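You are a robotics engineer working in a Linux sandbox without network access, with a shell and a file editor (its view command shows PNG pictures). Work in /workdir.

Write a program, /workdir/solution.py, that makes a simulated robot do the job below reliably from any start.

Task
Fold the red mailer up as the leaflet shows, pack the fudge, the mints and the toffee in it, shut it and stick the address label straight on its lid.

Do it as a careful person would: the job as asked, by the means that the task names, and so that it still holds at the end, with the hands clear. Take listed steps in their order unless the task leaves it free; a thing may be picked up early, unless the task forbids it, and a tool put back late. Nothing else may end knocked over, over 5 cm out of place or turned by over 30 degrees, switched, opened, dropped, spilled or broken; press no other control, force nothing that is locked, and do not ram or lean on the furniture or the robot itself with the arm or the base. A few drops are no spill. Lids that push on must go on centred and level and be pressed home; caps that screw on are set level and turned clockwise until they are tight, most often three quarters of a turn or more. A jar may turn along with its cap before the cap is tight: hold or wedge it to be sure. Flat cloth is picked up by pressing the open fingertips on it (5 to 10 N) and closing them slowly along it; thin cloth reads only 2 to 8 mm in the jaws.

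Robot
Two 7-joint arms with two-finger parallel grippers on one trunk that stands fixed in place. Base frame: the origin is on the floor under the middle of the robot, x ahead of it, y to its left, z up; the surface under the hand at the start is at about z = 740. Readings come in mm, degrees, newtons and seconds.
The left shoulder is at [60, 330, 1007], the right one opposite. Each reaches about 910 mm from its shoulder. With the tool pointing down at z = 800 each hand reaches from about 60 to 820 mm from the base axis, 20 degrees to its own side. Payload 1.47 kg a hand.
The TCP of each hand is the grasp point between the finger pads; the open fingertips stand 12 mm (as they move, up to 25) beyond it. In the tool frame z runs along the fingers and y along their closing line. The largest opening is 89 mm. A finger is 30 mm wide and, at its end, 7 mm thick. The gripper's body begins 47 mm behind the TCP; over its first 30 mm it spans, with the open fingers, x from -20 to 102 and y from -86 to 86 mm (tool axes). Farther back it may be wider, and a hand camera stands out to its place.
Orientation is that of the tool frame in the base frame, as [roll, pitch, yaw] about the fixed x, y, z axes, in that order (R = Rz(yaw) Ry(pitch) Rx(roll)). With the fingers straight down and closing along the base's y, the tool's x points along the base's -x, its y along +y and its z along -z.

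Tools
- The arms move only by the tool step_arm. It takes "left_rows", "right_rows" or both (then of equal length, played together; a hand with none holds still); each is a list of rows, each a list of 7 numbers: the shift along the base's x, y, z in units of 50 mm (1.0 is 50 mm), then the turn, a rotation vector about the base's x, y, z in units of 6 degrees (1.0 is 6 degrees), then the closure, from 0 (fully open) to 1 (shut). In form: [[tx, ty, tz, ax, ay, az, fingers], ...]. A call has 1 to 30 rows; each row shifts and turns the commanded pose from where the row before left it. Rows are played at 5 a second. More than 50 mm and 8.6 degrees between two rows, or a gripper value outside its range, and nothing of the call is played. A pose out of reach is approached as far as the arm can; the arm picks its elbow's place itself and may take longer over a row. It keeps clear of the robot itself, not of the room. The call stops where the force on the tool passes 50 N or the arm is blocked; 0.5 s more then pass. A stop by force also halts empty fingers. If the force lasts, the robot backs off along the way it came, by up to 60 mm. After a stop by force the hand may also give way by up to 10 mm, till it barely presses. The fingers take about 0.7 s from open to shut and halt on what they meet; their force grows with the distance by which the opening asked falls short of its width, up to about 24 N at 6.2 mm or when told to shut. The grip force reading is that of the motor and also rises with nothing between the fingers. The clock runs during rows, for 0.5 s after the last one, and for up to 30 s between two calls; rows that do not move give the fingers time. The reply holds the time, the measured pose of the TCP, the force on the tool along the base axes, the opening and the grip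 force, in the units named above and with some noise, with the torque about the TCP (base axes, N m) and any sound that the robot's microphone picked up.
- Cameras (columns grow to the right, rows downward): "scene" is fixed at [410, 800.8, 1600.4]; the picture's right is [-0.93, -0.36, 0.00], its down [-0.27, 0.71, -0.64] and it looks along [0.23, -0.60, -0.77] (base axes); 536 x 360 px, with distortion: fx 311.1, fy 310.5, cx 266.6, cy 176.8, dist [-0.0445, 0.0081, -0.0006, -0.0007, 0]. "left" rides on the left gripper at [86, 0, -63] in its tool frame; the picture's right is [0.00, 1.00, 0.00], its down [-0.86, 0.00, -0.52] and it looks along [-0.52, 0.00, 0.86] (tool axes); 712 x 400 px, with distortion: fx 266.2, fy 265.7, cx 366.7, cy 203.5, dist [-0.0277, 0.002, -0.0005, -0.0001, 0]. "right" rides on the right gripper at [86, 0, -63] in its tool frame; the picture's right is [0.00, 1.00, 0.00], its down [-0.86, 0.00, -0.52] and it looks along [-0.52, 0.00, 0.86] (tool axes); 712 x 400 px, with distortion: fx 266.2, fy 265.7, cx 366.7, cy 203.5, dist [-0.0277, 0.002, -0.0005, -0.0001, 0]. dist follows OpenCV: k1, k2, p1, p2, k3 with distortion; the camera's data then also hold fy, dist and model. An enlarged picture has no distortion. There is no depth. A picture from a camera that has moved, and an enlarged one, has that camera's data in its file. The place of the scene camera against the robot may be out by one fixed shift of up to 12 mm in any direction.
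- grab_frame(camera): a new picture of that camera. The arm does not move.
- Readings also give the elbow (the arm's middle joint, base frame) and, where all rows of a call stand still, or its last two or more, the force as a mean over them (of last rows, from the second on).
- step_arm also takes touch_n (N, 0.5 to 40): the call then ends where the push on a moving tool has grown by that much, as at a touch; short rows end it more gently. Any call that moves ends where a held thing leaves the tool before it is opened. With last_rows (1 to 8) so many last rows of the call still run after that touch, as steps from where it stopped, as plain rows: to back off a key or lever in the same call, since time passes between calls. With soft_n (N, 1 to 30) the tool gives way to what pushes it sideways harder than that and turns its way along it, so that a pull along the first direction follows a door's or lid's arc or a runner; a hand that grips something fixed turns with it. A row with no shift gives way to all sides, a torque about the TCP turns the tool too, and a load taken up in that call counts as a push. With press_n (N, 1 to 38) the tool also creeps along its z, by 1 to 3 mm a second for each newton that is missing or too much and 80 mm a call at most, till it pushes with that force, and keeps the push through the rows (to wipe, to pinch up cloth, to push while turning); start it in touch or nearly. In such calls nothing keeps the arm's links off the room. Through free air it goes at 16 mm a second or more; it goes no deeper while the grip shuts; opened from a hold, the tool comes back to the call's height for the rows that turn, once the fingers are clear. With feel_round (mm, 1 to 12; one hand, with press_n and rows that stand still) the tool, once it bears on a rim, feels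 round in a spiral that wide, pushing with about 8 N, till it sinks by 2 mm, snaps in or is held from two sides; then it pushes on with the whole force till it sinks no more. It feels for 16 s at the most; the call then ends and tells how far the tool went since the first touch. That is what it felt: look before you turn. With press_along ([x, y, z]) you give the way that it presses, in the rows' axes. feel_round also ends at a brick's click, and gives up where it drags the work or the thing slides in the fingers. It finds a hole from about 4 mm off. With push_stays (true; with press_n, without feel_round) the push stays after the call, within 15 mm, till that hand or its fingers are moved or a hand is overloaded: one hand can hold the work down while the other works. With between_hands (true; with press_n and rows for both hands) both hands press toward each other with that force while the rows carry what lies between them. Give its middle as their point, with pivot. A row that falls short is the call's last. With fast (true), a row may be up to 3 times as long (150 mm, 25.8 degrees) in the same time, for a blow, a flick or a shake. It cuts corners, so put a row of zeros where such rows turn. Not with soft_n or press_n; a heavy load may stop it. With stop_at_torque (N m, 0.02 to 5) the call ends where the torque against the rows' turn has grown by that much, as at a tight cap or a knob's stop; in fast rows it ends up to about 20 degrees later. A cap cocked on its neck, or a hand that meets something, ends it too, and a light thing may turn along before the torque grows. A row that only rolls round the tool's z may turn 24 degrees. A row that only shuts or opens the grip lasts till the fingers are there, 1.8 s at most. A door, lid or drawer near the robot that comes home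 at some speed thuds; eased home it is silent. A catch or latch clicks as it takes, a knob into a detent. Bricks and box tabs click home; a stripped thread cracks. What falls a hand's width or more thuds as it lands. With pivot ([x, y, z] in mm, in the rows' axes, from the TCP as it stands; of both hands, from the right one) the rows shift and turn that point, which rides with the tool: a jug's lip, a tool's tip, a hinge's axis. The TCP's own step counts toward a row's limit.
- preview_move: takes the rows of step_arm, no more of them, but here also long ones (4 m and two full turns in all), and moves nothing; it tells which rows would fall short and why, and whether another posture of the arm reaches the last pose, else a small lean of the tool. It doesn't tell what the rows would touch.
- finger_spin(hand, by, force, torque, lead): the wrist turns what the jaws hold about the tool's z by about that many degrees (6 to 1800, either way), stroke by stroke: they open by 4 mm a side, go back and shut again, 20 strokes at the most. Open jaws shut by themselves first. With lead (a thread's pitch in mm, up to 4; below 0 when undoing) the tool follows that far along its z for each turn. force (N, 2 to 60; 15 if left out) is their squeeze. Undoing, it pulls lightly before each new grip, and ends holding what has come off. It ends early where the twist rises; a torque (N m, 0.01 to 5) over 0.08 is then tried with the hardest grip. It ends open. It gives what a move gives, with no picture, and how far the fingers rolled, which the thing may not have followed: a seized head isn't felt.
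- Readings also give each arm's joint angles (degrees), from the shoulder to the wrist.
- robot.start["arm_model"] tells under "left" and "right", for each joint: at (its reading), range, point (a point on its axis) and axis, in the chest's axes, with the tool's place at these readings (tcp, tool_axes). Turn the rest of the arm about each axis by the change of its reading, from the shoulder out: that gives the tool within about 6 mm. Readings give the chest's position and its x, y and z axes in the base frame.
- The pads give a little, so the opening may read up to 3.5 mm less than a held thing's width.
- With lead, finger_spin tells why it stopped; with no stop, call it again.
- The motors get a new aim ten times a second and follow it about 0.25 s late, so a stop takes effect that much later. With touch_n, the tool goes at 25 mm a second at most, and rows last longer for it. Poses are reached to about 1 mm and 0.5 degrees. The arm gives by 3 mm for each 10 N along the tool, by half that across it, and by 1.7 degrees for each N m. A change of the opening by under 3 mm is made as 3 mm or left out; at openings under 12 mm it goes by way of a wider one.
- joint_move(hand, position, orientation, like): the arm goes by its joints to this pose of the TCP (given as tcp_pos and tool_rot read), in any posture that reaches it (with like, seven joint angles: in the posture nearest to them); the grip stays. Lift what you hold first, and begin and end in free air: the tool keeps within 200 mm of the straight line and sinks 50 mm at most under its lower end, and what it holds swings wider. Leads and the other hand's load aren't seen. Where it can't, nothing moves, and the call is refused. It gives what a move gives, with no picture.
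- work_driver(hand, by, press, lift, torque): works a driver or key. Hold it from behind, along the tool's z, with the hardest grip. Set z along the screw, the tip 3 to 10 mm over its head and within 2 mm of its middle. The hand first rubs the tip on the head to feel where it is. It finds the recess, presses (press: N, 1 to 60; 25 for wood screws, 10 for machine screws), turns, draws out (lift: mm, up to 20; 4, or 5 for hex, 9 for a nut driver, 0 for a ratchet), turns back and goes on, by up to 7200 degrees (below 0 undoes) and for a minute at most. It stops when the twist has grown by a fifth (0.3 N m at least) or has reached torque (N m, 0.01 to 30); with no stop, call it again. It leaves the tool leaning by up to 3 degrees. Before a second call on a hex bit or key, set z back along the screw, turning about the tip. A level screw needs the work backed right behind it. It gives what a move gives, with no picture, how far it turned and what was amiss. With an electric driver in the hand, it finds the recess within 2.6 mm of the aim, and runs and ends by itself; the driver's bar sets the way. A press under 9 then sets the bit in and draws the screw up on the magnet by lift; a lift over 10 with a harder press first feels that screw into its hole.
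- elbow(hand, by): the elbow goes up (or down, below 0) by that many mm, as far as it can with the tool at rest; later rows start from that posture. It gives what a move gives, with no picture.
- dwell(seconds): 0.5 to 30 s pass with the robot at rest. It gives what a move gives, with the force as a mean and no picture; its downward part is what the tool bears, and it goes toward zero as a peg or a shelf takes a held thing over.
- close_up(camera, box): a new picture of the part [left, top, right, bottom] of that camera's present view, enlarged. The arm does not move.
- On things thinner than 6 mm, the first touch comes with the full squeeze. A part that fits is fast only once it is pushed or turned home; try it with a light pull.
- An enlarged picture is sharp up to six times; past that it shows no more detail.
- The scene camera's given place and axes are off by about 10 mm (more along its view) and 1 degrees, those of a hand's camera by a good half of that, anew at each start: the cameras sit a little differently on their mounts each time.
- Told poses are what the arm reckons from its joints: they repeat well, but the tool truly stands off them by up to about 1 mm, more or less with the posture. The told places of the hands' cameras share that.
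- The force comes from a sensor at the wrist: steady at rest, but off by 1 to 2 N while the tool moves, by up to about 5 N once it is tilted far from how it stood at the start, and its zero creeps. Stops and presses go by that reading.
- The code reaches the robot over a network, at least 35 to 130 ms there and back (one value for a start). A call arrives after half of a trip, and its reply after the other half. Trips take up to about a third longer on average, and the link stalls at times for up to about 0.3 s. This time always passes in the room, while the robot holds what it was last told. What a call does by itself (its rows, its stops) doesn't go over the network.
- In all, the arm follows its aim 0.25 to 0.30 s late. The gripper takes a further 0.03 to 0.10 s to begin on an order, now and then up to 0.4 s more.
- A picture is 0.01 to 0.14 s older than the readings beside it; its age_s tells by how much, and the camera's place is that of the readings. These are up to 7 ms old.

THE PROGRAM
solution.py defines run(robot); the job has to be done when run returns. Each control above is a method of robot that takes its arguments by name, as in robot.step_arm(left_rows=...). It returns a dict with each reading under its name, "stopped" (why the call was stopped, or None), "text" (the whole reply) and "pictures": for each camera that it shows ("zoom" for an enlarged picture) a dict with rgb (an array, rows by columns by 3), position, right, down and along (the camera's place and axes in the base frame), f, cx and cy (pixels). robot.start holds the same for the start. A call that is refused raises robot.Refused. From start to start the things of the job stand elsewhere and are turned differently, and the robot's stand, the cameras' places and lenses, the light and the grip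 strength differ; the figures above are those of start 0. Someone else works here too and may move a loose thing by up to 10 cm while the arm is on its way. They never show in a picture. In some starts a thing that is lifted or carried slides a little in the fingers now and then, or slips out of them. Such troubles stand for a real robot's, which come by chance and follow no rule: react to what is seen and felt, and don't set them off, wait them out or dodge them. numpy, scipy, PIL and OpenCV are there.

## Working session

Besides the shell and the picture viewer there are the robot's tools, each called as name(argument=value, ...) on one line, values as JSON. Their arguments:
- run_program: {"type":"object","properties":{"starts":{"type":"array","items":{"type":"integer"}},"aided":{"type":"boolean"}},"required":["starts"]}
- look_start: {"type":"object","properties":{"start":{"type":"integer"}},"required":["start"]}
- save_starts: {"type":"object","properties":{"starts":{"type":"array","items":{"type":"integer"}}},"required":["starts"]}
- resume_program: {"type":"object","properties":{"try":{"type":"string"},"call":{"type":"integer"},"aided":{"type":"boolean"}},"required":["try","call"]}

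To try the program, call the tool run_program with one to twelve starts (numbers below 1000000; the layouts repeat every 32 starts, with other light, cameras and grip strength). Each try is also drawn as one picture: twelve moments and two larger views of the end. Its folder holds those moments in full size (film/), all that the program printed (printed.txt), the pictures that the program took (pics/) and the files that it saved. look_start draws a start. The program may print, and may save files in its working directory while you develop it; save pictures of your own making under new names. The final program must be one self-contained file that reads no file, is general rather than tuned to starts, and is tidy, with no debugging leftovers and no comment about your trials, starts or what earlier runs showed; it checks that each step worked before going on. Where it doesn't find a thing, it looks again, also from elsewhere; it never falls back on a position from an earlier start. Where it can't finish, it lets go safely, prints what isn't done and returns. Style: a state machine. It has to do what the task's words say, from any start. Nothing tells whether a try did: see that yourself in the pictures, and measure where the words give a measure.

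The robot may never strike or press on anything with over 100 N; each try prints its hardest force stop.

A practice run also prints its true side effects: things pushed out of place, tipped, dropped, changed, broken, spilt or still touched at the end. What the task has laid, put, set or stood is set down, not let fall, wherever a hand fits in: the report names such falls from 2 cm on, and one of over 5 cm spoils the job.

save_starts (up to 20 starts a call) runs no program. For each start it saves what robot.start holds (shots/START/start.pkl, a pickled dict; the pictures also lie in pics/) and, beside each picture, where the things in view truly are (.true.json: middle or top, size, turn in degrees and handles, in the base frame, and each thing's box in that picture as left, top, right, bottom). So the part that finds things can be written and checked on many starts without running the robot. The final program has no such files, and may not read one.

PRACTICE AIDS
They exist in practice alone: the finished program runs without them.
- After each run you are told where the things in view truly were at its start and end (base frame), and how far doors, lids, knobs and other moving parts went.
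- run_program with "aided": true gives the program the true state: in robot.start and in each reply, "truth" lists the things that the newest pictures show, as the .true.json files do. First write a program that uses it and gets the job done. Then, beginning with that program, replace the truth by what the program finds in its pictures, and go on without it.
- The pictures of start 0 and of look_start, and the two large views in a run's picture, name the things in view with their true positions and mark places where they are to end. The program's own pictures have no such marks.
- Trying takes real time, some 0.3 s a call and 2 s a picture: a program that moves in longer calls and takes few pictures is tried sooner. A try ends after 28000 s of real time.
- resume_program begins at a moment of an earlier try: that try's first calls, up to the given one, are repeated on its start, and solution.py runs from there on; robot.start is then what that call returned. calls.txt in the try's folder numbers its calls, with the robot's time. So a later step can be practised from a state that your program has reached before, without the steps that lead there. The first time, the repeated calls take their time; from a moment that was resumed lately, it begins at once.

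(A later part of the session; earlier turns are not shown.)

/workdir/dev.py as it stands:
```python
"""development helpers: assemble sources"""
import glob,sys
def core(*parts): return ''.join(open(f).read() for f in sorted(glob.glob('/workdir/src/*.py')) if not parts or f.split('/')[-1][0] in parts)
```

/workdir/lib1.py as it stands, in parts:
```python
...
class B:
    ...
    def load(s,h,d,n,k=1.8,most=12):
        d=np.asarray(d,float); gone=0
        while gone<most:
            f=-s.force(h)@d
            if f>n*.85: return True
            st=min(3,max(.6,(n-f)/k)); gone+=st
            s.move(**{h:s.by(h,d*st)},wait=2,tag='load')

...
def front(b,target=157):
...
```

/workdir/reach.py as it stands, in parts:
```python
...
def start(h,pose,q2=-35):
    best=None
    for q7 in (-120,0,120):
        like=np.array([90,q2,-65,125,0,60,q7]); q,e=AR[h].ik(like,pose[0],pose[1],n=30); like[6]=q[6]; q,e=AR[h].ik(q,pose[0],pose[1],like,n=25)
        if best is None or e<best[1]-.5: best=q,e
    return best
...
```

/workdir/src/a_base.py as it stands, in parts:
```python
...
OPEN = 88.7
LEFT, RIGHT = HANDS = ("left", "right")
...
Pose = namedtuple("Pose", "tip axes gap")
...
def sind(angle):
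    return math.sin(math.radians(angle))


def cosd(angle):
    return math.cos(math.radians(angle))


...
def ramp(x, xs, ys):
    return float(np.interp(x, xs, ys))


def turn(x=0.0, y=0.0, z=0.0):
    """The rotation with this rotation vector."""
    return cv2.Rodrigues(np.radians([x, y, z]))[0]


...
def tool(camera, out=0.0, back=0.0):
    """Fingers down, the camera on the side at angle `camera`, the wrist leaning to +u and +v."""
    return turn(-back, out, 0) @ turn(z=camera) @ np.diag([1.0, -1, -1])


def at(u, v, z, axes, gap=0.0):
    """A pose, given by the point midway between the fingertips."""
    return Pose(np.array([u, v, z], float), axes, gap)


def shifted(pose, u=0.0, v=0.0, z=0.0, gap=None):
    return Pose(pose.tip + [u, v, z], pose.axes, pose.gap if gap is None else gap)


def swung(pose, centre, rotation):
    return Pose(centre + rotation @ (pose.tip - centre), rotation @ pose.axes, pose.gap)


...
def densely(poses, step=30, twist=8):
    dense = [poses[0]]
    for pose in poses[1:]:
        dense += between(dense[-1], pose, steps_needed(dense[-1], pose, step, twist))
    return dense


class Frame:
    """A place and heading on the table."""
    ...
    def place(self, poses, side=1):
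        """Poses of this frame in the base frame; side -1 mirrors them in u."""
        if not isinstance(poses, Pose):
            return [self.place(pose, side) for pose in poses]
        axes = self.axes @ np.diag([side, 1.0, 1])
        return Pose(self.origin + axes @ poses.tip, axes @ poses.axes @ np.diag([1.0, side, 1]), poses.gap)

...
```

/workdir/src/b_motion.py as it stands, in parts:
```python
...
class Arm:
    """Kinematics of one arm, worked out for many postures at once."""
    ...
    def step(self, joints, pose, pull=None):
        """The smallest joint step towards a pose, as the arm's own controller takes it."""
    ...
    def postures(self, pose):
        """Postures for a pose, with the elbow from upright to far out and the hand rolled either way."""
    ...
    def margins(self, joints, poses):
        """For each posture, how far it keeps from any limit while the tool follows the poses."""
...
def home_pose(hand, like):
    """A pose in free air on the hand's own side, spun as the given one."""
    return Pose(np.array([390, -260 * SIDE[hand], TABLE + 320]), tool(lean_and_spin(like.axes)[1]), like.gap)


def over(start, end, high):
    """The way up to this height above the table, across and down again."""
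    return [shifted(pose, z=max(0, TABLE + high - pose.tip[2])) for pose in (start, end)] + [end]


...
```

View /workdir/pics/m.png

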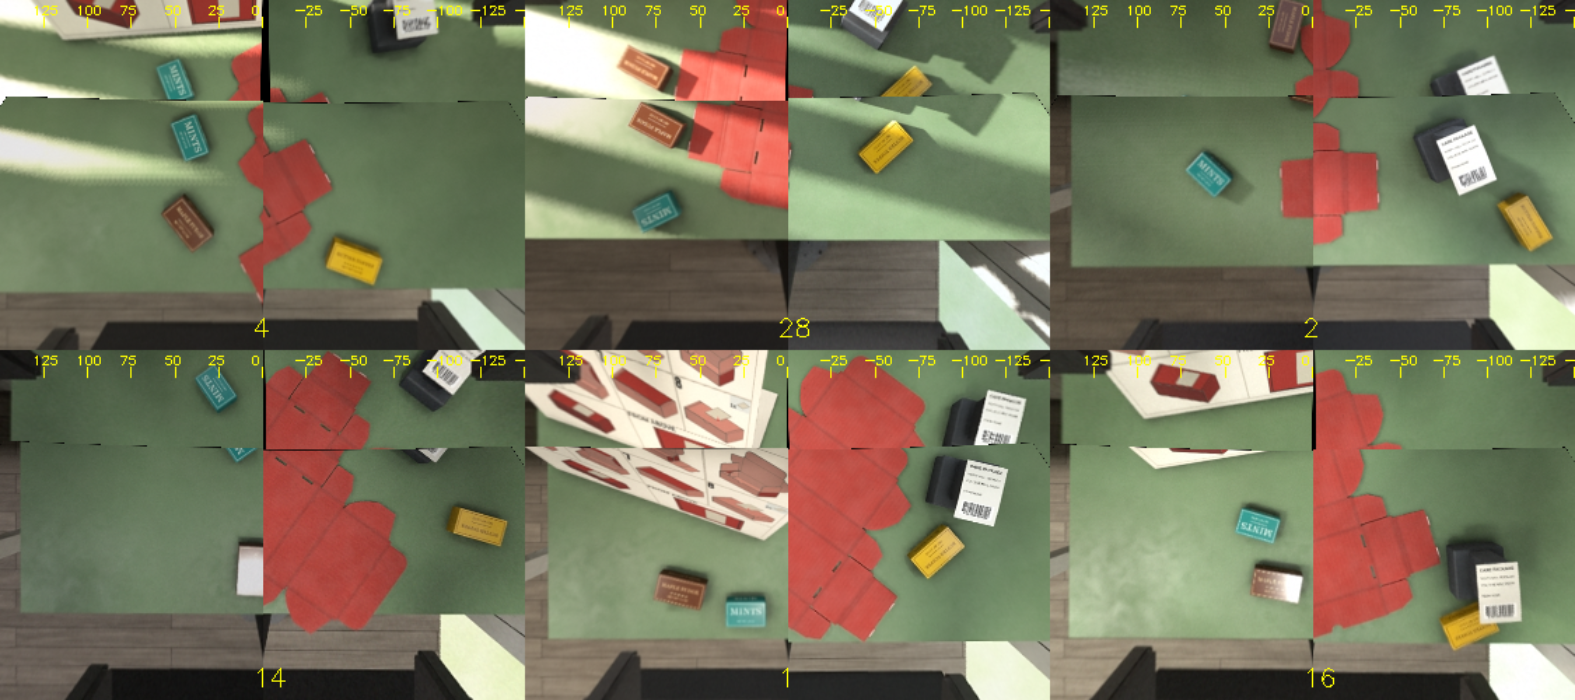

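```bash
cd /workdir && cat > src/e_paths.py <<'E'
# ------------------------------------------------------------------ hand paths, in the mailer's frame

WATCH = at(190, 0, 210, tool(0, 20), OPEN)
WATCH_HIGH = at(210, 0, 290, tool(0, 25), OPEN)
OVERHANG = -70.0
FINGER = np.array([[i * x, j * y, z] for x, y, z in [(15, 6.5, 0), (15, 6.5, -25), (9, 13, -8.5), (9, 13, -25)]
                   for i in (1, -1) for j in (1, -1)])


def against(point, normal, axes):
    """Shut fingers that just touch the card whose middle plane has this point and outward normal."""
    normal = np.array(normal, float)
    return Pose(point + normal * (CARD / 2 - (FINGER @ axes.T @ normal).min()), axes, 0.0)


def seesaw(edge, tilt):
    """Open fingers astride the table's edge; tilting them down on the overhang lifts the lid."""
    return swung(at(30, edge + 7, 0, tool(0), 86), np.array([0, edge, 0]), turn(x=tilt))


LIFTER = tool(90, 45)
UNDER_LID = [at(150, 215, 170, LIFTER), at(120, 222, 108, LIFTER), at(70, 222, 62, LIFTER)]
LID_ARC = [at(70, v, z, LIFTER) for v, z in
           ((196, 114), (156, 142), (108, 157), (68, 160), (34, 155), (8, 148), (-17, 138))]
BESIDE_LID = at(175, 196, 114, LIFTER)
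ON_SIDE_PANEL = [at(190, 0, 70, tool(-90, 25)), at(190, 0, 10, tool(-90, 25))]
ON_FLOOR = [at(u, v, z, tool(-90, 15, -10)) for u, v, z in ((60, -15, 90), (45, -5, 20), (45, 21, 11))]


def on_wall(end, angle, radius):
    """The point of the outer face of the front (end -1) or back (end 1) wall, folded by this angle."""
    return np.array([0, end * (59 + radius * cosd(angle) + 1.4 * sind(angle)),
                     1.4 + radius * sind(angle) - 1.4 * cosd(angle)])


def overfold(end, angle, radius=50):
    """Fingertips on a wall that is folded past upright; beyond 160 degrees they go straight down."""
    u, behind, camera = (40, 13.5, 90) if end > 0 else (45, 5, 0)
    tip = on_wall(end, min(angle, 160), radius) + [u, end * behind, 1 - 0.85 * max(0, angle - 160)]
    return Pose(tip, tool(camera), 0.0)


def overfold_angle(end, tip):
    """How far a wall is folded when the fingertips on it are here."""
    return 180 - math.degrees(math.atan2(tip[2] - 3.9, 59 - end * tip[1] + (13.5 if end > 0 else 5)))


BACK_WALL_DOWN = LID_ARC + [at(40, 47, 46, tool(90))]
BACK_WALL_FREE = [overfold(1, angle, 54) for angle in (150, 135, 120, 105)] + [
    at(u, v, z, tool(90)) for u, v, z in ((60, 110, 60), (120, 125, 130), (200, 110, 150))]


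def front_wall_up(lean=25):
    """A finger scoops the overhanging front wall up and pushes it past upright."""
    def finger(angle, radius, past, press, slope):
        along, ahead = np.array([0, -sind(slope), cosd(slope)]), np.array([0, cosd(slope), sind(slope)])
        return Pose(on_wall(-1, angle, radius) + [45, 0, 0] - past * along - (6.5 - press) * ahead,
                    tool(0, 0, -slope), 0.0)

    return ([at(75, -140, 70, tool(0, 0, -lean)), finger(0, 58, 15, -10, lean)]
            + [finger(angle, 58, 15, ramp(angle, [0, 4, 25, 45], [0, 3, 3, 0]), lean)
               for angle in (0, 4, 8, 12, 20, 30, 40, 50, 60)]
            + [finger(angle, ramp(angle, [65, 110], [43, 50]), 0, 0, ramp(angle, [65, 100], [lean, 0]))
               for angle in range(70, 131, 10)])


FRONT_WALL_FREE = [overfold(-1, angle) for angle in (150, 135, 120, 105, 90)] + [
    at(45, -90, 60, tool(0)), at(90, -90, 120, tool(0))]
ASTRIDE_FRONT = [at(80, -63, 110, tool(0, 20), 36), at(50, -61, 21, tool(0, 20), 36)]
GRIP_FRONT = at(50, -59, 20, tool(0, 20))
OFF_FRONT = [shifted(GRIP_FRONT, gap=30), shifted(GRIP_FRONT, 30, 0, 90, 30)]


def on_ear(end, angle):
    """Shut fingers behind the front (end -1) or back (end 1) ear, folded by this angle."""
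    if end > 0:
        axes = tool(-90, ramp(angle, [40, 90, 130, 170], [52, 32, 16, 8]),
                    ramp(angle, [20, 60, 100, 170], [0, -8, -15, -23]))
        radius, z = ramp(angle, [0, 60, 120], [42, 36, 34]), ramp(angle, [40, 110], [13, 15])
    else:
        axes, radius, z = tool(-90, ramp(angle, [60, 130], [20, 10])), 36, 12
    c, s = cosd(angle), sind(angle)
    return against([99.8 + radius * c, end * (60 - radius * s), z], [s, end * c, 0], axes)


def ear_fold(end):
    """The way to an ear, its fold far past square so that it stays square, and the way off it."""
    first, last = on_ear(end, -55 if end > 0 else -62), on_ear(end, 80)
    approach = [shifted(first, 80, 0, 90), shifted(first, 60, 0, 10)] if end > 0 else [shifted(first, 20, 0, 75)]
    return (approach + [first], [on_ear(end, angle) for angle in (*range(-30, 170, 15), 176)],
            [on_ear(end, angle) for angle in (160, 140, 120, 100, 80)]
            + [shifted(last, 25, 0, 10), shifted(last, 45, -30 if end > 0 else 0, 85)])


def wing_fold():
    """The same for a wing of the upright lid."""
    def on_wing(angle):
        return shifted(on_ear(1, angle), -8.3, -1, 105)

    first, last = on_wing(-35), on_wing(75)
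    return ([shifted(first, 70, -10, 10), shifted(first, 50), first],
            [on_wing(angle) for angle in (*range(-20, 170, 15), 176)],
            [on_wing(angle) for angle in (160, 140, 120, 100, 75)] + [shifted(last, 25), shifted(last, 80, -20, 20)])


SQUARE_BACK = [at(u, v, z, tool(-90, 30)) for u, v, z in
               ((190, 100, 135), (125, 100, 135), (125, 50, 135), (125, 95, 135), (190, 90, 135))]


def under_side(angle):
    """Shut fingers under the far end of a side panel that is raised by this angle."""
    c, s = cosd(angle), sind(angle)
    below = ramp(angle, [45, 90], [9, 12])
    return at(103.2 + 106 * c + below * s, -15, 1.4 + 106 * s - below * c, tool(-90, ramp(angle, [45, 90], [45, 8])))


def roll(u, z):
    """The inner finger's edge at u, z; the outer finger stays outside the wall."""
    return at(u + 31, -12, z, tool(-90, 0, -6), 62)


def astride_side(u, z, gap, v=22):
    return at(u, v, z, tool(-90, 0, -40), gap)


TO_SIDE = [shifted(under_side(10), 50, 0, 50), shifted(under_side(10), 35, 0, -1)]
UNDER_SIDE = [shifted(under_side(10), z=-1), under_side(15), under_side(25)]
SIDE_UP = [under_side(angle) for angle in (35, 45, 55, 65, 75, 85, 90)] + [roll(112, 106)]
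SIDE_OVER = [roll(u, z) for u, z in ((100, 105), (85, 101), (72, 92), (62, 80), (56, 66), (54, 45))] + [
    astride_side(86, 30, 62)]
SIDE_IN = [astride_side(90, 31, 45), astride_side(96, 32, 28), astride_side(99.8, 33, 15)]
OFF_SIDE = [astride_side(99.8, 30, 26), astride_side(99.8, 80, 26, -20), at(110, -40, 130, tool(-90, 0, -10), 26)]

PACKER = tool(-90, 0, -10)
ASTRIDE_FLAP = [at(35, 59, 255, tool(0, 20), 50), at(10, 59, 183, tool(0, 20), 50)]
BACKSTOP = [at(u, v, z, tool(90, 35, 25), 50) for u, v, z in ((190, 120, 110), (40, 110, 45), (0, 79, 36))]


def flap_crease(lid):
    return np.array([0, 59 - 114.3 * sind(lid), 59.7 + 114.3 * cosd(lid)])


def kink(lid, flap, down=2):
    """The pinched flap, turned about its crease."""
    rotation = turn(x=lid + flap)
    return Pose(flap_crease(lid) + rotation @ [10, 0, 9] - [0, 0, down], rotation @ tool(0, 20), 0.0)


def on_flap(lid, flap):
    """Shut fingers on the flap's edge and, once it points down, on its outer face."""
    angle = lid + flap
    along, normal = np.array([0, -sind(angle), cosd(angle)]), np.array([0, cosd(angle), sind(angle)])
    spot = 51.4 * along + [0, 4.4, -0.9] if angle < 90 else 32 * along + [0, -15, 1.1]
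    return Pose(flap_crease(lid) + CARD / 2 * normal + spot, tool(90, 10), 0.0)


def tuck(lid=0, flap=10):
    """The flap is creased and led behind the front wall; the finger backs off before it rises."""
    turns = [(lid, angle) for angle in (flap, 20, 30, 45, 60, 75, 88) if flap <= angle < 90 - lid] or [(lid, flap)]
    turns += [pair for pair in ((15, 92), (30, 95), (45, 100), (52, 108), (55, 116), (59, 119), (63, 120), (67, 121),
                                (71, 122), (73, 123)) if pair[0] > lid]
    way = [on_flap(*pair) for pair in turns]
    return [shifted(way[0], z=20)] + way + [shifted(way[-1], v=-21)]


OFF_FLAP = [shifted(tuck()[-1], v=-15), shifted(tuck()[-1], v=-15, z=70), at(0, -25, 135, tool(90, 10))]
ON_LID = [at(0, -30, 100, tool(90, 10)), at(0, -35, 52, tool(90, 10))]
LID_TOP, LABEL_SPOT = 59.5, 20.0
SMOOTHER = tool(-90, 25, 10)


def label_pick(lean):
    """In the label's frame: the open jaws go round its free end and shut so that it bends at its first fold."""
    axes = turn(x=lean) @ tool(0)
    fold = np.array([0, -15.3, LABEL_HEIGHT])
    pinch = fold + 15 * np.array([0, -cosd(45), sind(45)])
    return [at(0, -75, 130, axes, 26), at(0, -65, LABEL_HEIGHT + 0.5, axes, 26),
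            at(0, -33, LABEL_HEIGHT + 0.5, axes, 26), Pose(pinch, axes, 0.0)]


def label_lay(lean, u):
    """The hanging label meets the lid with its far end and is laid down towards the front."""
    return [at(u, v, LID_TOP + z, turn(x=lean) @ tool(0)) for v, z in
            ((-2, 90), (-2, 64), (-8, 52), (-17, 38), (-24, 24), (-28, 14))]


E
cat > margins.py <<'E'
import dev,pickle,sys,time
exec(dev.core('a','b','c','e'))
st=pickle.load(open('shots/0/start.pkl','rb')); arm=Arm(st,RIGHT)
cat=lambda ls:[p for l in ls for p in l]
M={'watch':([WATCH],130),'watchH':([WATCH_HIGH],130),
 'seesaw':([shifted(seesaw(-70,0),z=60),seesaw(-70,0),seesaw(-70,21),seesaw(-70,0)],130),
 'lift':(UNDER_LID+LID_ARC[:5]+[LID_ARC[0],BESIDE_LID],130),'chainhold':(ON_SIDE_PANEL,130),
 'back':([BESIDE_LID]+BACK_WALL_DOWN+[overfold(1,170)]+BACK_WALL_FREE,130),'floor':(ON_FLOOR,265),
 'front25':(front_wall_up(25)+FRONT_WALL_FREE,130),'front15':(front_wall_up(15)+FRONT_WALL_FREE,130),
 'grip':(ASTRIDE_FRONT+[GRIP_FRONT],265),'ears':(cat(ear_fold(1))+cat(ear_fold(-1))+SQUARE_BACK,130),
 'side':(TO_SIDE+UNDER_SIDE+SIDE_UP+SIDE_OVER+SIDE_IN+OFF_SIDE,130),
 'pack':([at(210,-25,90,PACKER),at(-37,3,90,PACKER),at(-37,3,5,PACKER)],130),'wing':(cat(wing_fold()),130),
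 'kink':(ASTRIDE_FLAP+[kink(-6,36),kink(0,18)],265),'stop':(BACKSTOP,130),'tuck':(tuck()+OFF_FLAP+ON_LID,265),
 'lay45':(label_lay(45,20),150),'lay35':(label_lay(35,20),150),'smooth':([at(-20,28,100,SMOOTHER),at(-20,-30,60,SMOOTHER)],130)}
ys=(-150,-100,-50,0,50,100,150); xs=(350,400,450,500,550)
print('right hand; x',xs,'each y',ys)
for n,(poses,high) in M.items():
    if sys.argv[1:] and n not in sys.argv[1:]: continue
    row=[]
    for x in xs:
        r=[]
        for y in ys:
            P=Frame(x,y,-90).place(poses); home=home_pose(RIGHT,P[0])
            r.append('%3d'%max(-9,arm.margins(arm.postures(home),[home]+over(home,P[0],high)+P).max()))
        row.append(''.join(r))
    print(f'{n:9s}',' |'.join(row))
E
time python3 margins.py
```

```text
right hand; x (350, 400, 450, 500, 550) each y (-150, -100, -50, 0, 50, 100, 150)
watch      30 30 30 30 30 30 30 | 30 30 30 30 30 30 30 | 30 30 30 30 30 30 30 | 30 30 30 30 30 30 30 | 30 30 30 30 30 30 30
watchH     30 30 30 30 30 30 30 | 30 30 30 30 30 30 30 | 30 30 30 30 30 30 30 | 30 30 30 30 30 30 30 | 30 30 30 30 30 30 30
seesaw     -9  3 -9 11 14 15  8 | -9 -9 12 16 16  9  2 | -9 11 12 15 12 12  7 | 12 15 15 17 15  9  3 | 16 12 17 17 12  9  8
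lift       30 29 29 30 30 30 30 | 30 30 30 30 30 30 30 | 30 30 30 30 30 30 30 | 30 30 30 30 30 30 28 | -9 -3 16 15  5 -9 -9
chainhold  24 23 22 22 24 28 30 | 25 30 30 30 30 30 30 | 25 30 30 30 30 30 30 | 23 29 30 30 30 30 30 | 23 26 30 30 30 30 30
back       20 19 19 21 25 30 28 | 29 28 28 30 30 30 25 | 30 30 30 30 30 30 21 | 30 30 30 30 30 28 18 | 16 26 30 30 29 22 -9
floor      14 17 21 27 30 17 20 | 23 26 29 30 30 20 20 | 30 30 30 30 30 19 20 | 30 30 30 30 27 17 18 | 30 30 30 30 24 15 14
front25    -9 -9 -3 13 21 13  6 | -9 -9 -9 -9 -9 -9  4 | -9 -9 -9  3 14  8  2 | -9 -9 -9  0 11  6  2 | -9 -9 -9 -2  5  4  4
front15    -9 -9 -9  6 23 -9 -1 | -9 -9 -9 -9  0 13  6 | -9 -9 -9  0  3  5  8 |  0  9 12 12 13 15  8 | 12 14 18 20 17 15 14
grip       11 12 14 19 23 25 25 | 21 18 22 26 29 30 29 | 28 27 30 30 30 30 28 | 30 30 30 30 30 30 30 | 30 30 30 30 30 30 30
ears       -9 -8 -3  5 13  9 12 |  9 11 13 17 21 11 11 |  7 11 15 19 22  9 10 |  4  8 12 15 17  9  7 |  1  5  8 11 14 10  4
side       -9 -9  3 12 19  4  0 | -9  1 11 17 20  7  1 |  6 11 16 21 19  9  2 |  6 10 15 20 17 11  2 |  4  9 13 18 15 12  1
pack       13 13 14 14 16 18  9 | 22 22 23 19 20 14  8 | 30 30 24 20 17 10  8 | 30 30 22 18 12  8  8 | 30 28 19  9  8  8  7
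wing       14 16 17 15 15 19 14 | 14 18 22 24 24 22 13 | 12 16 20 24 28 20 12 | 10 13 17 21 24 20 11 | 11 14 16 18 20 16  8
kink       18 19 22 19 19  5 23 | 24 23 20 17  5 24 23 | 26 22 19 18 20 22 25 | 27 23 22 21 23 25 26 | 30 29 28 27 28 27 29
stop       30 30 30 30 30 30 30 | 30 30 30 30 30 30 30 | 30 30 30 30 30 30 30 | 26 30 30 30 30 28 12 | -9 -9 -9 -9 -9 -9 -9
tuck       13 19 25 30 30 30 30 | 21 26 30 30 30 30 30 | 30 30 30 30 30 30 30 | 30 30 30 30 30 30 20 | 30 30 30 30 30 11 -9
lay45      -9 -4 12 19 15 12  8 | -9  4 12 13 14  9  4 |  3 13 13 12  8  4  0 | -9 -9  0  4  2 -2 -3 | -9 -9 -9  0 -9 -9 -9
lay35      -9  0 14 23 19 14 10 | -2 10 15 19 15  9  7 | 11 12 12 15  6  6  5 |  8  8  0 -9 -9 -9  4 | -9 -9  2  9 14  7  0
smooth     26 30 30 30 30 19 10 | 30 30 30 30 27 17  8 | 30 30 30 30 23 14  8 | 30 30 30 27 18  9  8 | 30 30 28 21 12  8  8
real	0m27.244s
user	0m27.344s
sys	0m0.044s
```

```bash
cd /workdir && cat > t.py <<'E'
import dev,pickle,sys,time
exec(dev.core('a','b','c','e'))
np.set_printoptions(precision=0,suppress=True,linewidth=200)
st=pickle.load(open('shots/0/start.pkl','rb')); arm=Arm(st,RIGHT)
def trace(poses,x,y,high=130):
    P=Frame(x,y,-90).place(poses); home=home_pose(RIGHT,P[0]); J=arm.postures(home); way=[home]+over(home,P[0],high)+P
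    m=arm.margins(J,way); print((x,y),m)
    for k in np.argsort(-m)[:2]:
        j=J[k:k+1]; Q=[]
        for p in densely(way,35,7):
            for _ in range(3): j,e,pts=arm.step(j,p)
            Q.append(np.r_[j[0],e,pts[0,3]])
        Q=np.array(Q); print(' ',k,'min',Q.min(0),'\n    max',Q.max(0))
trace(front_wall_up(25)+FRONT_WALL_FREE,400,0); trace(front_wall_up(25)+FRONT_WALL_FREE,500,0); trace(front_wall_up(25)+FRONT_WALL_FREE,350,-50)
trace([shifted(seesaw(-70,0),z=60),seesaw(-70,0),seesaw(-70,21),seesaw(-70,0)],450,0)
trace(label_lay(45,20),500,0,150)
E
python3 t.py
```

```text
(400, 0) [-11892.  -1475.   -435.  -4688.   -505.  -4734.   -593.  -4791.   -739.  -4876.  -1053.  -5158.  -2392.    -63.  -4748.   -229.]
  13 min [ -45.  -46.   -4.  124.  -25.    0.  104.    0. -108. -391. 1245.] 
    max [  28.   18.  112.  169.   27.   84.  175.    3.  184. -194. 1301.]
  15 min [ -76.  -54.   14.  124.    7.    1.   95.    0. -160. -339. 1207.] 
    max [  14.  -10.  120.  167.   36.   84.  141.    9.   72. -186. 1297.]
(500, 0) [-11284.      1.  -1497.  -3838.  -1497.  -1756.  -1497.  -2207.  -1497.  -3266.  -1497.  -3705.  -2392.  -3836.  -4748.    -12.]
  1 min [  77.   -5. -159.  118.   -6.   -3.   91.    0.  -97. -325. 1242.] 
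    max [ 174.   41.  -45.  159.   31.   85.  134.    1.  136. -154. 1301.]
  15 min [-109.  -38.   14.  119.   -3.   -4.   95.    0.  -85. -317. 1248.] 
    max [   1.    3.  142.  160.   25.   84.  148.    2.  147. -159. 1301.]
(350, -50) [-12638.  -9699.   -435.  -2791.   -505.  -2367.   -593.  -2065.   -739.  -1776.  -1053.  -1281.  -2392.   -115.  -4748.     -4.]
  15 min [ -44.  -75.   14.  124.    7.    5.   95.    0. -205. -425. 1112.] 
    max [  30.  -16.  116.  177.   66.   84.  134.    1.   40. -232. 1289.]
  13 min [ -17.  -64.   -4.  124.   -2.   -1.  104.    0. -155. -464. 1174.] 
    max [  42.   -1.  101.  180.   22.   84.  169.    5.   92. -241. 1303.]
(450, 0) [-11489.  -2385.   -626.  -2742.   -623.  -2637.   -657.  -2277.   -810.     16.  -1137.     14.  -2446.  -1266.  -4729.  -1938.]
  9 min [  74.  -42.  -58.  124.  -27.    6.  109.    0.   47. -502. 1249.] 
    max [ 106.   28.  -41.  145.   33.   90.  139.    0.  106. -157. 1301.]
  11 min [  47.  -31.  -44.  125.  -21.    5.  116.    0.   -1. -428. 1267.] 
    max [  90.   21.   -9.  146.   10.   84.  161.    0.  154. -190. 1304.]
(500, 0) [-10979.      5.  -1378.  -2541.  -1370.  -3801.  -1360.  -2534.  -1343.  -4497.  -1306.  -4473.  -2392.  -4368.  -4748.     -2.]
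  1 min [ 121.   27. -159.  123.    3.   -6.   91.    0.  -56. -284. 1213.] 
    max [ 167.   42.  -70.  146.   15.   85.  149.    1.    2. -125. 1286.]
  15 min [ -60.  -41.   14.  124.  -17.   -6.   95.    0.  -50. -305. 1217.] 
    max [  -4.  -23.  106.  146.    9.   84.  165.    1.   12. -128. 1289.]
```

```bash
cd /workdir && ls && wc -l src/*.py && cat src/a_base.py src/b_motion.py
```

```text
body.py
cal.pkl
data.py
dev.py
dry.py
exp.sh
fitctl.py
geo.py
kin.py
lib0.py
lib1.py
margins.py
mont.py
out.sh
paths.py
pics
reach.py
runs
shots
solution.py
src
start0
summ.py
t.py
tedge.py
vis.py
  140 src/a_base.py
  185 src/b_motion.py
   79 src/c_model.py
  260 src/d_sight.py
  186 src/e_paths.py
  850 total
"""Fold a roll-end mailer, pack three sweets in it, shut it and label it.

Lengths are in mm and angles in degrees. The mailer has a frame of its own: u runs along its
length, v from the front wall to the back wall and z up from the table. Hand paths are written
for the right hand in that frame and are mirrored for the left one.
"""
import math
import re
from collections import namedtuple

import cv2
import numpy as np
from scipy.spatial.transform import Rotation

TABLE = 740.0
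OPEN = 88.7
LEFT, RIGHT = HANDS = ("left", "right")
SIDE = {LEFT: -1, RIGHT: 1}
OTHER = {LEFT: RIGHT, RIGHT: LEFT}

Pose = namedtuple("Pose", "tip axes gap")


class Trouble(Exception):
    """A step did not go as planned."""


# ------------------------------------------------------------------ geometry

def sind(angle):
    return math.sin(math.radians(angle))


def cosd(angle):
    return math.cos(math.radians(angle))


def wrap(angle, period=360):
    return (angle + period / 2) % period - period / 2


def ramp(x, xs, ys):
    return float(np.interp(x, xs, ys))


def turn(x=0.0, y=0.0, z=0.0):
    """The rotation with this rotation vector."""
    return cv2.Rodrigues(np.radians([x, y, z]))[0]


def turn_vector(rotation):
    return np.degrees(Rotation.from_matrix(rotation).as_rotvec())


def tool(camera, out=0.0, back=0.0):
    """Fingers down, the camera on the side at angle `camera`, the wrist leaning to +u and +v."""
    return turn(-back, out, 0) @ turn(z=camera) @ np.diag([1.0, -1, -1])


def at(u, v, z, axes, gap=0.0):
    """A pose, given by the point midway between the fingertips."""
    return Pose(np.array([u, v, z], float), axes, gap)


def shifted(pose, u=0.0, v=0.0, z=0.0, gap=None):
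    return Pose(pose.tip + [u, v, z], pose.axes, pose.gap if gap is None else gap)


def swung(pose, centre, rotation):
    return Pose(centre + rotation @ (pose.tip - centre), rotation @ pose.axes, pose.gap)


def finger_reach(gap):
    """How far the fingertips stand beyond the TCP."""
    return 55 * math.sqrt(1 - ((gap - 18) / 110) ** 2) - 30.55


def tcp_of(pose):
    return pose.tip - pose.axes[:, 2] * finger_reach(pose.gap)


def lean_and_spin(axes):
    """The tool's axes as a spin about the vertical followed by a lean."""
    x, y, z = -axes[:, 2]
    lean = np.array([-y, x, 0]) * math.degrees(math.atan2(math.hypot(x, y), z)) / max(math.hypot(x, y), 1e-9)
    camera = turn(*-lean) @ axes[:, 0]
    return lean, math.degrees(math.atan2(camera[1], camera[0]))


def steps_needed(a, b, step, twist):
    (lean_a, spin_a), (lean_b, spin_b) = lean_and_spin(a.axes), lean_and_spin(b.axes)
    angle = max(np.linalg.norm(turn_vector(b.axes @ a.axes.T)),
                1.1 * math.hypot(np.linalg.norm(lean_b - lean_a), wrap(spin_b - spin_a)))
    length = max(np.linalg.norm(b.tip - a.tip), np.linalg.norm(tcp_of(b) - tcp_of(a)))
    return max(1, math.ceil(max(length / step, angle / twist) - 1e-3))


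def between(a, b, count):
    """`count` even steps from pose a to pose b."""
    (lean_a, spin_a), (lean_b, spin_b) = lean_and_spin(a.axes), lean_and_spin(b.axes)
    return [Pose(a.tip + (b.tip - a.tip) * t,
                 turn(*(lean_a + (lean_b - lean_a) * t)) @ tool(spin_a + wrap(spin_b - spin_a) * t),
                 a.gap + (b.gap - a.gap) * t) for t in np.arange(1, count + 1) / count]


def densely(poses, step=30, twist=8):
    dense = [poses[0]]
    for pose in poses[1:]:
        dense += between(dense[-1], pose, steps_needed(dense[-1], pose, step, twist))
    return dense


class Frame:
    """A place and heading on the table."""

    def __init__(self, x, y, yaw):
        self.x, self.y, self.yaw = float(x), float(y), wrap(float(yaw))
        self.origin, self.axes = np.array([x, y, TABLE], float), turn(z=yaw)

    def world(self, points):
        return self.origin + np.asarray(points, float) @ self.axes.T

    def local(self, points):
        return (np.asarray(points, float) - self.origin) @ self.axes

    def place(self, poses, side=1):
        """Poses of this frame in the base frame; side -1 mirrors them in u."""
        if not isinstance(poses, Pose):
            return [self.place(pose, side) for pose in poses]
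        axes = self.axes @ np.diag([side, 1.0, 1])
        return Pose(self.origin + axes @ poses.tip, axes @ poses.axes @ np.diag([1.0, side, 1]), poses.gap)

    def offset(self, other):
        """How far the other frame is shifted and turned from this one."""
        return math.hypot(other.x - self.x, other.y - self.y), abs(wrap(other.yaw - self.yaw))


ROOM = Frame(0, 0, -90)


# ------------------------------------------------------------------ arms

class Arm:
    """Kinematics of one arm, worked out for many postures at once."""

    def __init__(self, start, hand):
        model, chest = start["arm_model"][hand], np.array(start["chest position"])
        self.side = SIDE[hand]
        self.zero = np.array(model["at"])
        self.low, self.high = np.array(model["range"], float).T
        self.points = np.array(model["point"]) + chest
        self.axes = np.array(model["axis"]) / np.linalg.norm(model["axis"], axis=1)[:, None]
        self.cross = np.array([np.cross(np.eye(3), axis) for axis in self.axes])
        self.tcp, self.tool = np.array(model["tcp"]) + chest, np.array(model["tool_axes"]).T

    def forward(self, joints):
        """TCP, tool axes, joint points and joint axes of each posture."""
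        angles = np.radians(joints - self.zero)[..., None, None]
        turns = np.eye(3) + np.sin(angles) * self.cross + (1 - np.cos(angles)) * (self.cross @ self.cross)
        rotation, shift = np.tile(np.eye(3), (len(joints), 1, 1)), np.zeros((len(joints), 3))
        points, axes = [], []
        for k, (point, axis) in enumerate(zip(self.points, self.axes)):
            points.append(rotation @ point + shift)
            axes.append(rotation @ axis)
            rotation = rotation @ turns[:, k]
            shift = points[-1] - rotation @ point
        return rotation @ self.tcp + shift, rotation @ self.tool, np.stack(points, 1), np.stack(axes, 1)

    def step(self, joints, pose, pull=None):
        """The smallest joint step towards a pose, as the arm's own controller takes it."""
        tcp, axes, points, joint_axes = self.forward(joints)
        jacobian = np.concatenate([np.cross(joint_axes, tcp[:, None] - points), 200 * joint_axes], 2)
        error = np.hstack([tcp_of(pose) - tcp,
                           200 * Rotation.from_matrix(pose.axes @ axes.transpose(0, 2, 1)).as_rotvec()])
        rows = jacobian.transpose(0, 2, 1)
        inverse = jacobian @ np.linalg.inv(rows @ jacobian + 25 * np.eye(6))
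        change = np.degrees(inverse @ error[..., None])
        if pull is not None:
            change += (np.eye(7) - inverse @ rows) @ pull[..., None]
        change = change[..., 0] / np.maximum(1, np.abs(change).max(1) / 15)
        return np.clip(joints + change, self.low, self.high), np.linalg.norm(error, axis=1), points

    def postures(self, pose):
        """Postures for a pose, with the elbow from upright to far out and the hand rolled either way."""
        likes = np.array([[20 - 0.9 * swing, -10 + 0.3 * swing, swing, 120, 0, 60, roll]
                          for swing in (-150, -125, -105, -85, -60, -30, 0, 25) for roll in (-110, 110)], float)
        joints = likes
        for k in range(45):
            joints, _, _ = self.step(joints, pose, 0.3 * (likes - joints) * [1, 1, 1, 0, 0, 0, 0] if k < 35 else None)
        return joints

    def margins(self, joints, poses):
        """For each posture, how far it keeps from any limit while the tool follows the poses."""
        worst = np.full(len(joints), 30.0)
        for pose in densely(poses, 35, 7):
            for _ in range(3):
                joints, error, points = self.step(joints, pose)
            elbow = points[:, 3]
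            worst = np.min([worst, (joints - self.low).min(1), (self.high - joints).min(1),
                            2 * (175 - joints[:, 3]), joints[:, 3] - 25, 12 + np.abs(joints[:, 5]), 40 - 30 * error,
                            (-self.side * elbow[:, 1] - 110) / 3, (elbow[:, 2] - TABLE - 170) / 3], 0)
        return worst


def home_pose(hand, like):
    """A pose in free air on the hand's own side, spun as the given one."""
    return Pose(np.array([390, -260 * SIDE[hand], TABLE + 320]), tool(lean_and_spin(like.axes)[1]), like.gap)


def over(start, end, high):
    """The way up to this height above the table, across and down again."""
    return [shifted(pose, z=max(0, TABLE + high - pose.tip[2])) for pose in (start, end)] + [end]


class Hands:
    """Moves both hands through poses and keeps track of what was commanded."""

    def __init__(self, robot):
        self.robot, self.reading = robot, robot.start
        self.arms = {hand: Arm(robot.start, hand) for hand in HANDS}
        self.aim = {hand: self.measured(hand) for hand in HANDS}
        self.heard = ""

    def gap(self, hand):
        return min(OPEN, max(0.0, self.reading[hand + "_finger_gap"]))

    def force(self, hand):
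        return np.array(self.reading.get(hand + "_mean force", self.reading[hand + "_force"]), float)

    def joints(self, hand):
        return np.array([self.reading[hand + "_joint angles"]], float)

    def measured(self, hand, gap=None):
        axes = Rotation.from_euler("xyz", self.reading[hand + "_tool_rot"], degrees=True).as_matrix()
        gap = self.gap(hand) if gap is None else gap
        return Pose(np.array(self.reading[hand + "_tcp_pos"]) + axes[:, 2] * finger_reach(gap), axes, gap)

    def resync(self, hand):
        """Take the aim from the readings, allowing for how the arm gives under load."""
        pose = self.measured(hand, self.aim[hand].gap)
        load = pose.axes.T @ self.force(hand)
        give = pose.axes @ (load * [0.15, 0.15, 0.33]) if np.linalg.norm(load) > 2.5 else 0
        self.aim[hand] = pose._replace(tip=pose.tip - give)

    def move(self, ways, step=45, twist=8.4, wait=0, **options):
        """Take each hand through its poses, in step with the other. True if a touch ended the move."""
        ways = {hand: [way] if isinstance(way, Pose) else list(way) for hand, way in ways.items()}
        paths = {hand: [] for hand in ways}
        for k in range(max(map(len, ways.values()))):
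            legs = {hand: ((paths[hand] or [self.aim[hand]])[-1], way[min(k, len(way) - 1)])
                    for hand, way in ways.items()}
            count = max(steps_needed(*leg, step, twist) for leg in legs.values())
            for hand, leg in legs.items():
                paths[hand] += between(*leg, count)
        paths = {hand: path + path[-1:] * wait for hand, path in paths.items()}
        while any(paths.values()):
            done, touched = self.play({hand: path[:30] for hand, path in paths.items()}, options)
            if touched:
                return True
            paths = {hand: path[done:] for hand, path in paths.items()}
        return False

    def play(self, paths, options):
        """One call of step_arm. Tells how many of the poses are behind it and whether a touch ended it."""
        rows = {hand + "_rows": [[*((tcp_of(b) - tcp_of(a)) / 50).tolist(),
                                  *(turn_vector(b.axes @ a.axes.T) / 6).tolist(),
                                  min(1.0, max(0.0, 1 - float(b.gap) / OPEN))]
                                 for a, b in zip([self.aim[hand]] + path, path)] for hand, path in paths.items()}
        self.reading = self.robot.step_arm(**rows, **options)
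        text, stopped = self.reading["text"], self.reading["stopped"]
        self.heard += " ".join(re.findall(r"heard: (.*)", text))
        row = re.search(r"stopped in row (\d+)", text)
        count = len(next(iter(paths.values())))
        done = min(count, int(row.group(1))) if row else count
        short = re.search(r"short by ([\d.]+) mm and ([\d.]+) deg", text)
        for hand, path in paths.items():
            self.aim[hand] = path[done - 1]
            if stopped or short or "press_n" in options:
                self.resync(hand)
        if short and max(map(float, short.groups())) > 4:
            raise Trouble("a pose is out of reach")
        if not stopped or "left the tool" in text:
            return done, False
        if "touch_n" in options:
            return done, True
        raise Trouble("an arm was stopped: " + str(stopped))

    def by(self, hand, x=0.0, y=0.0, z=0.0, gap=None):
        return shifted(self.aim[hand], x, y, z, gap)

    def jaws(self, hand, gap, wait=1):
        self.move({hand: self.by(hand, gap=gap)}, wait=wait)

    def press(self, hand, force, stay=False, rows=6):
        """Push straight down; with `stay` the push lasts until that hand moves again."""
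        self.move({hand: self.aim[hand]}, wait=rows, press_n=force, press_along=[0, 0, -1],
                  **({"push_stays": True} if stay else {}))

    def bring(self, plans, high):
        """Lift each hand to this height and take it to the first of its poses, in a posture fit for them all."""
        ways = {}
        for hand, poses in plans.items():
            arm, way = self.arms[hand], over(self.aim[hand], poses[0], high)
            margin = arm.margins(self.joints(hand), [self.aim[hand]] + way + poses)[0]
            if margin < 10:
                home = home_pose(hand, poses[0])._replace(gap=self.aim[hand].gap)
                joints = arm.postures(home)
                margins = arm.margins(joints, [home] + over(home, poses[0], high) + poses)
                if margins.max() > margin + 2:
                    self.move({hand: [way[0], home_pose(hand, self.aim[hand])]})
                    self.repose(hand, home, joints[margins.argmax()])
                    way = over(home, poses[0], high)
            ways[hand] = way
        self.move(ways)

    def repose(self, hand, pose, joints):
        self.reading = self.robot.joint_move(
            hand=hand, position=tcp_of(pose).tolist(), like=joints.tolist(),
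            orientation=Rotation.from_matrix(pose.axes).as_euler("xyz", degrees=True).tolist())
        self.aim[hand] = pose
        self.resync(hand)
        if self.reading["stopped"]:
            raise Trouble("an arm was stopped: " + str(self.reading["stopped"]))
```

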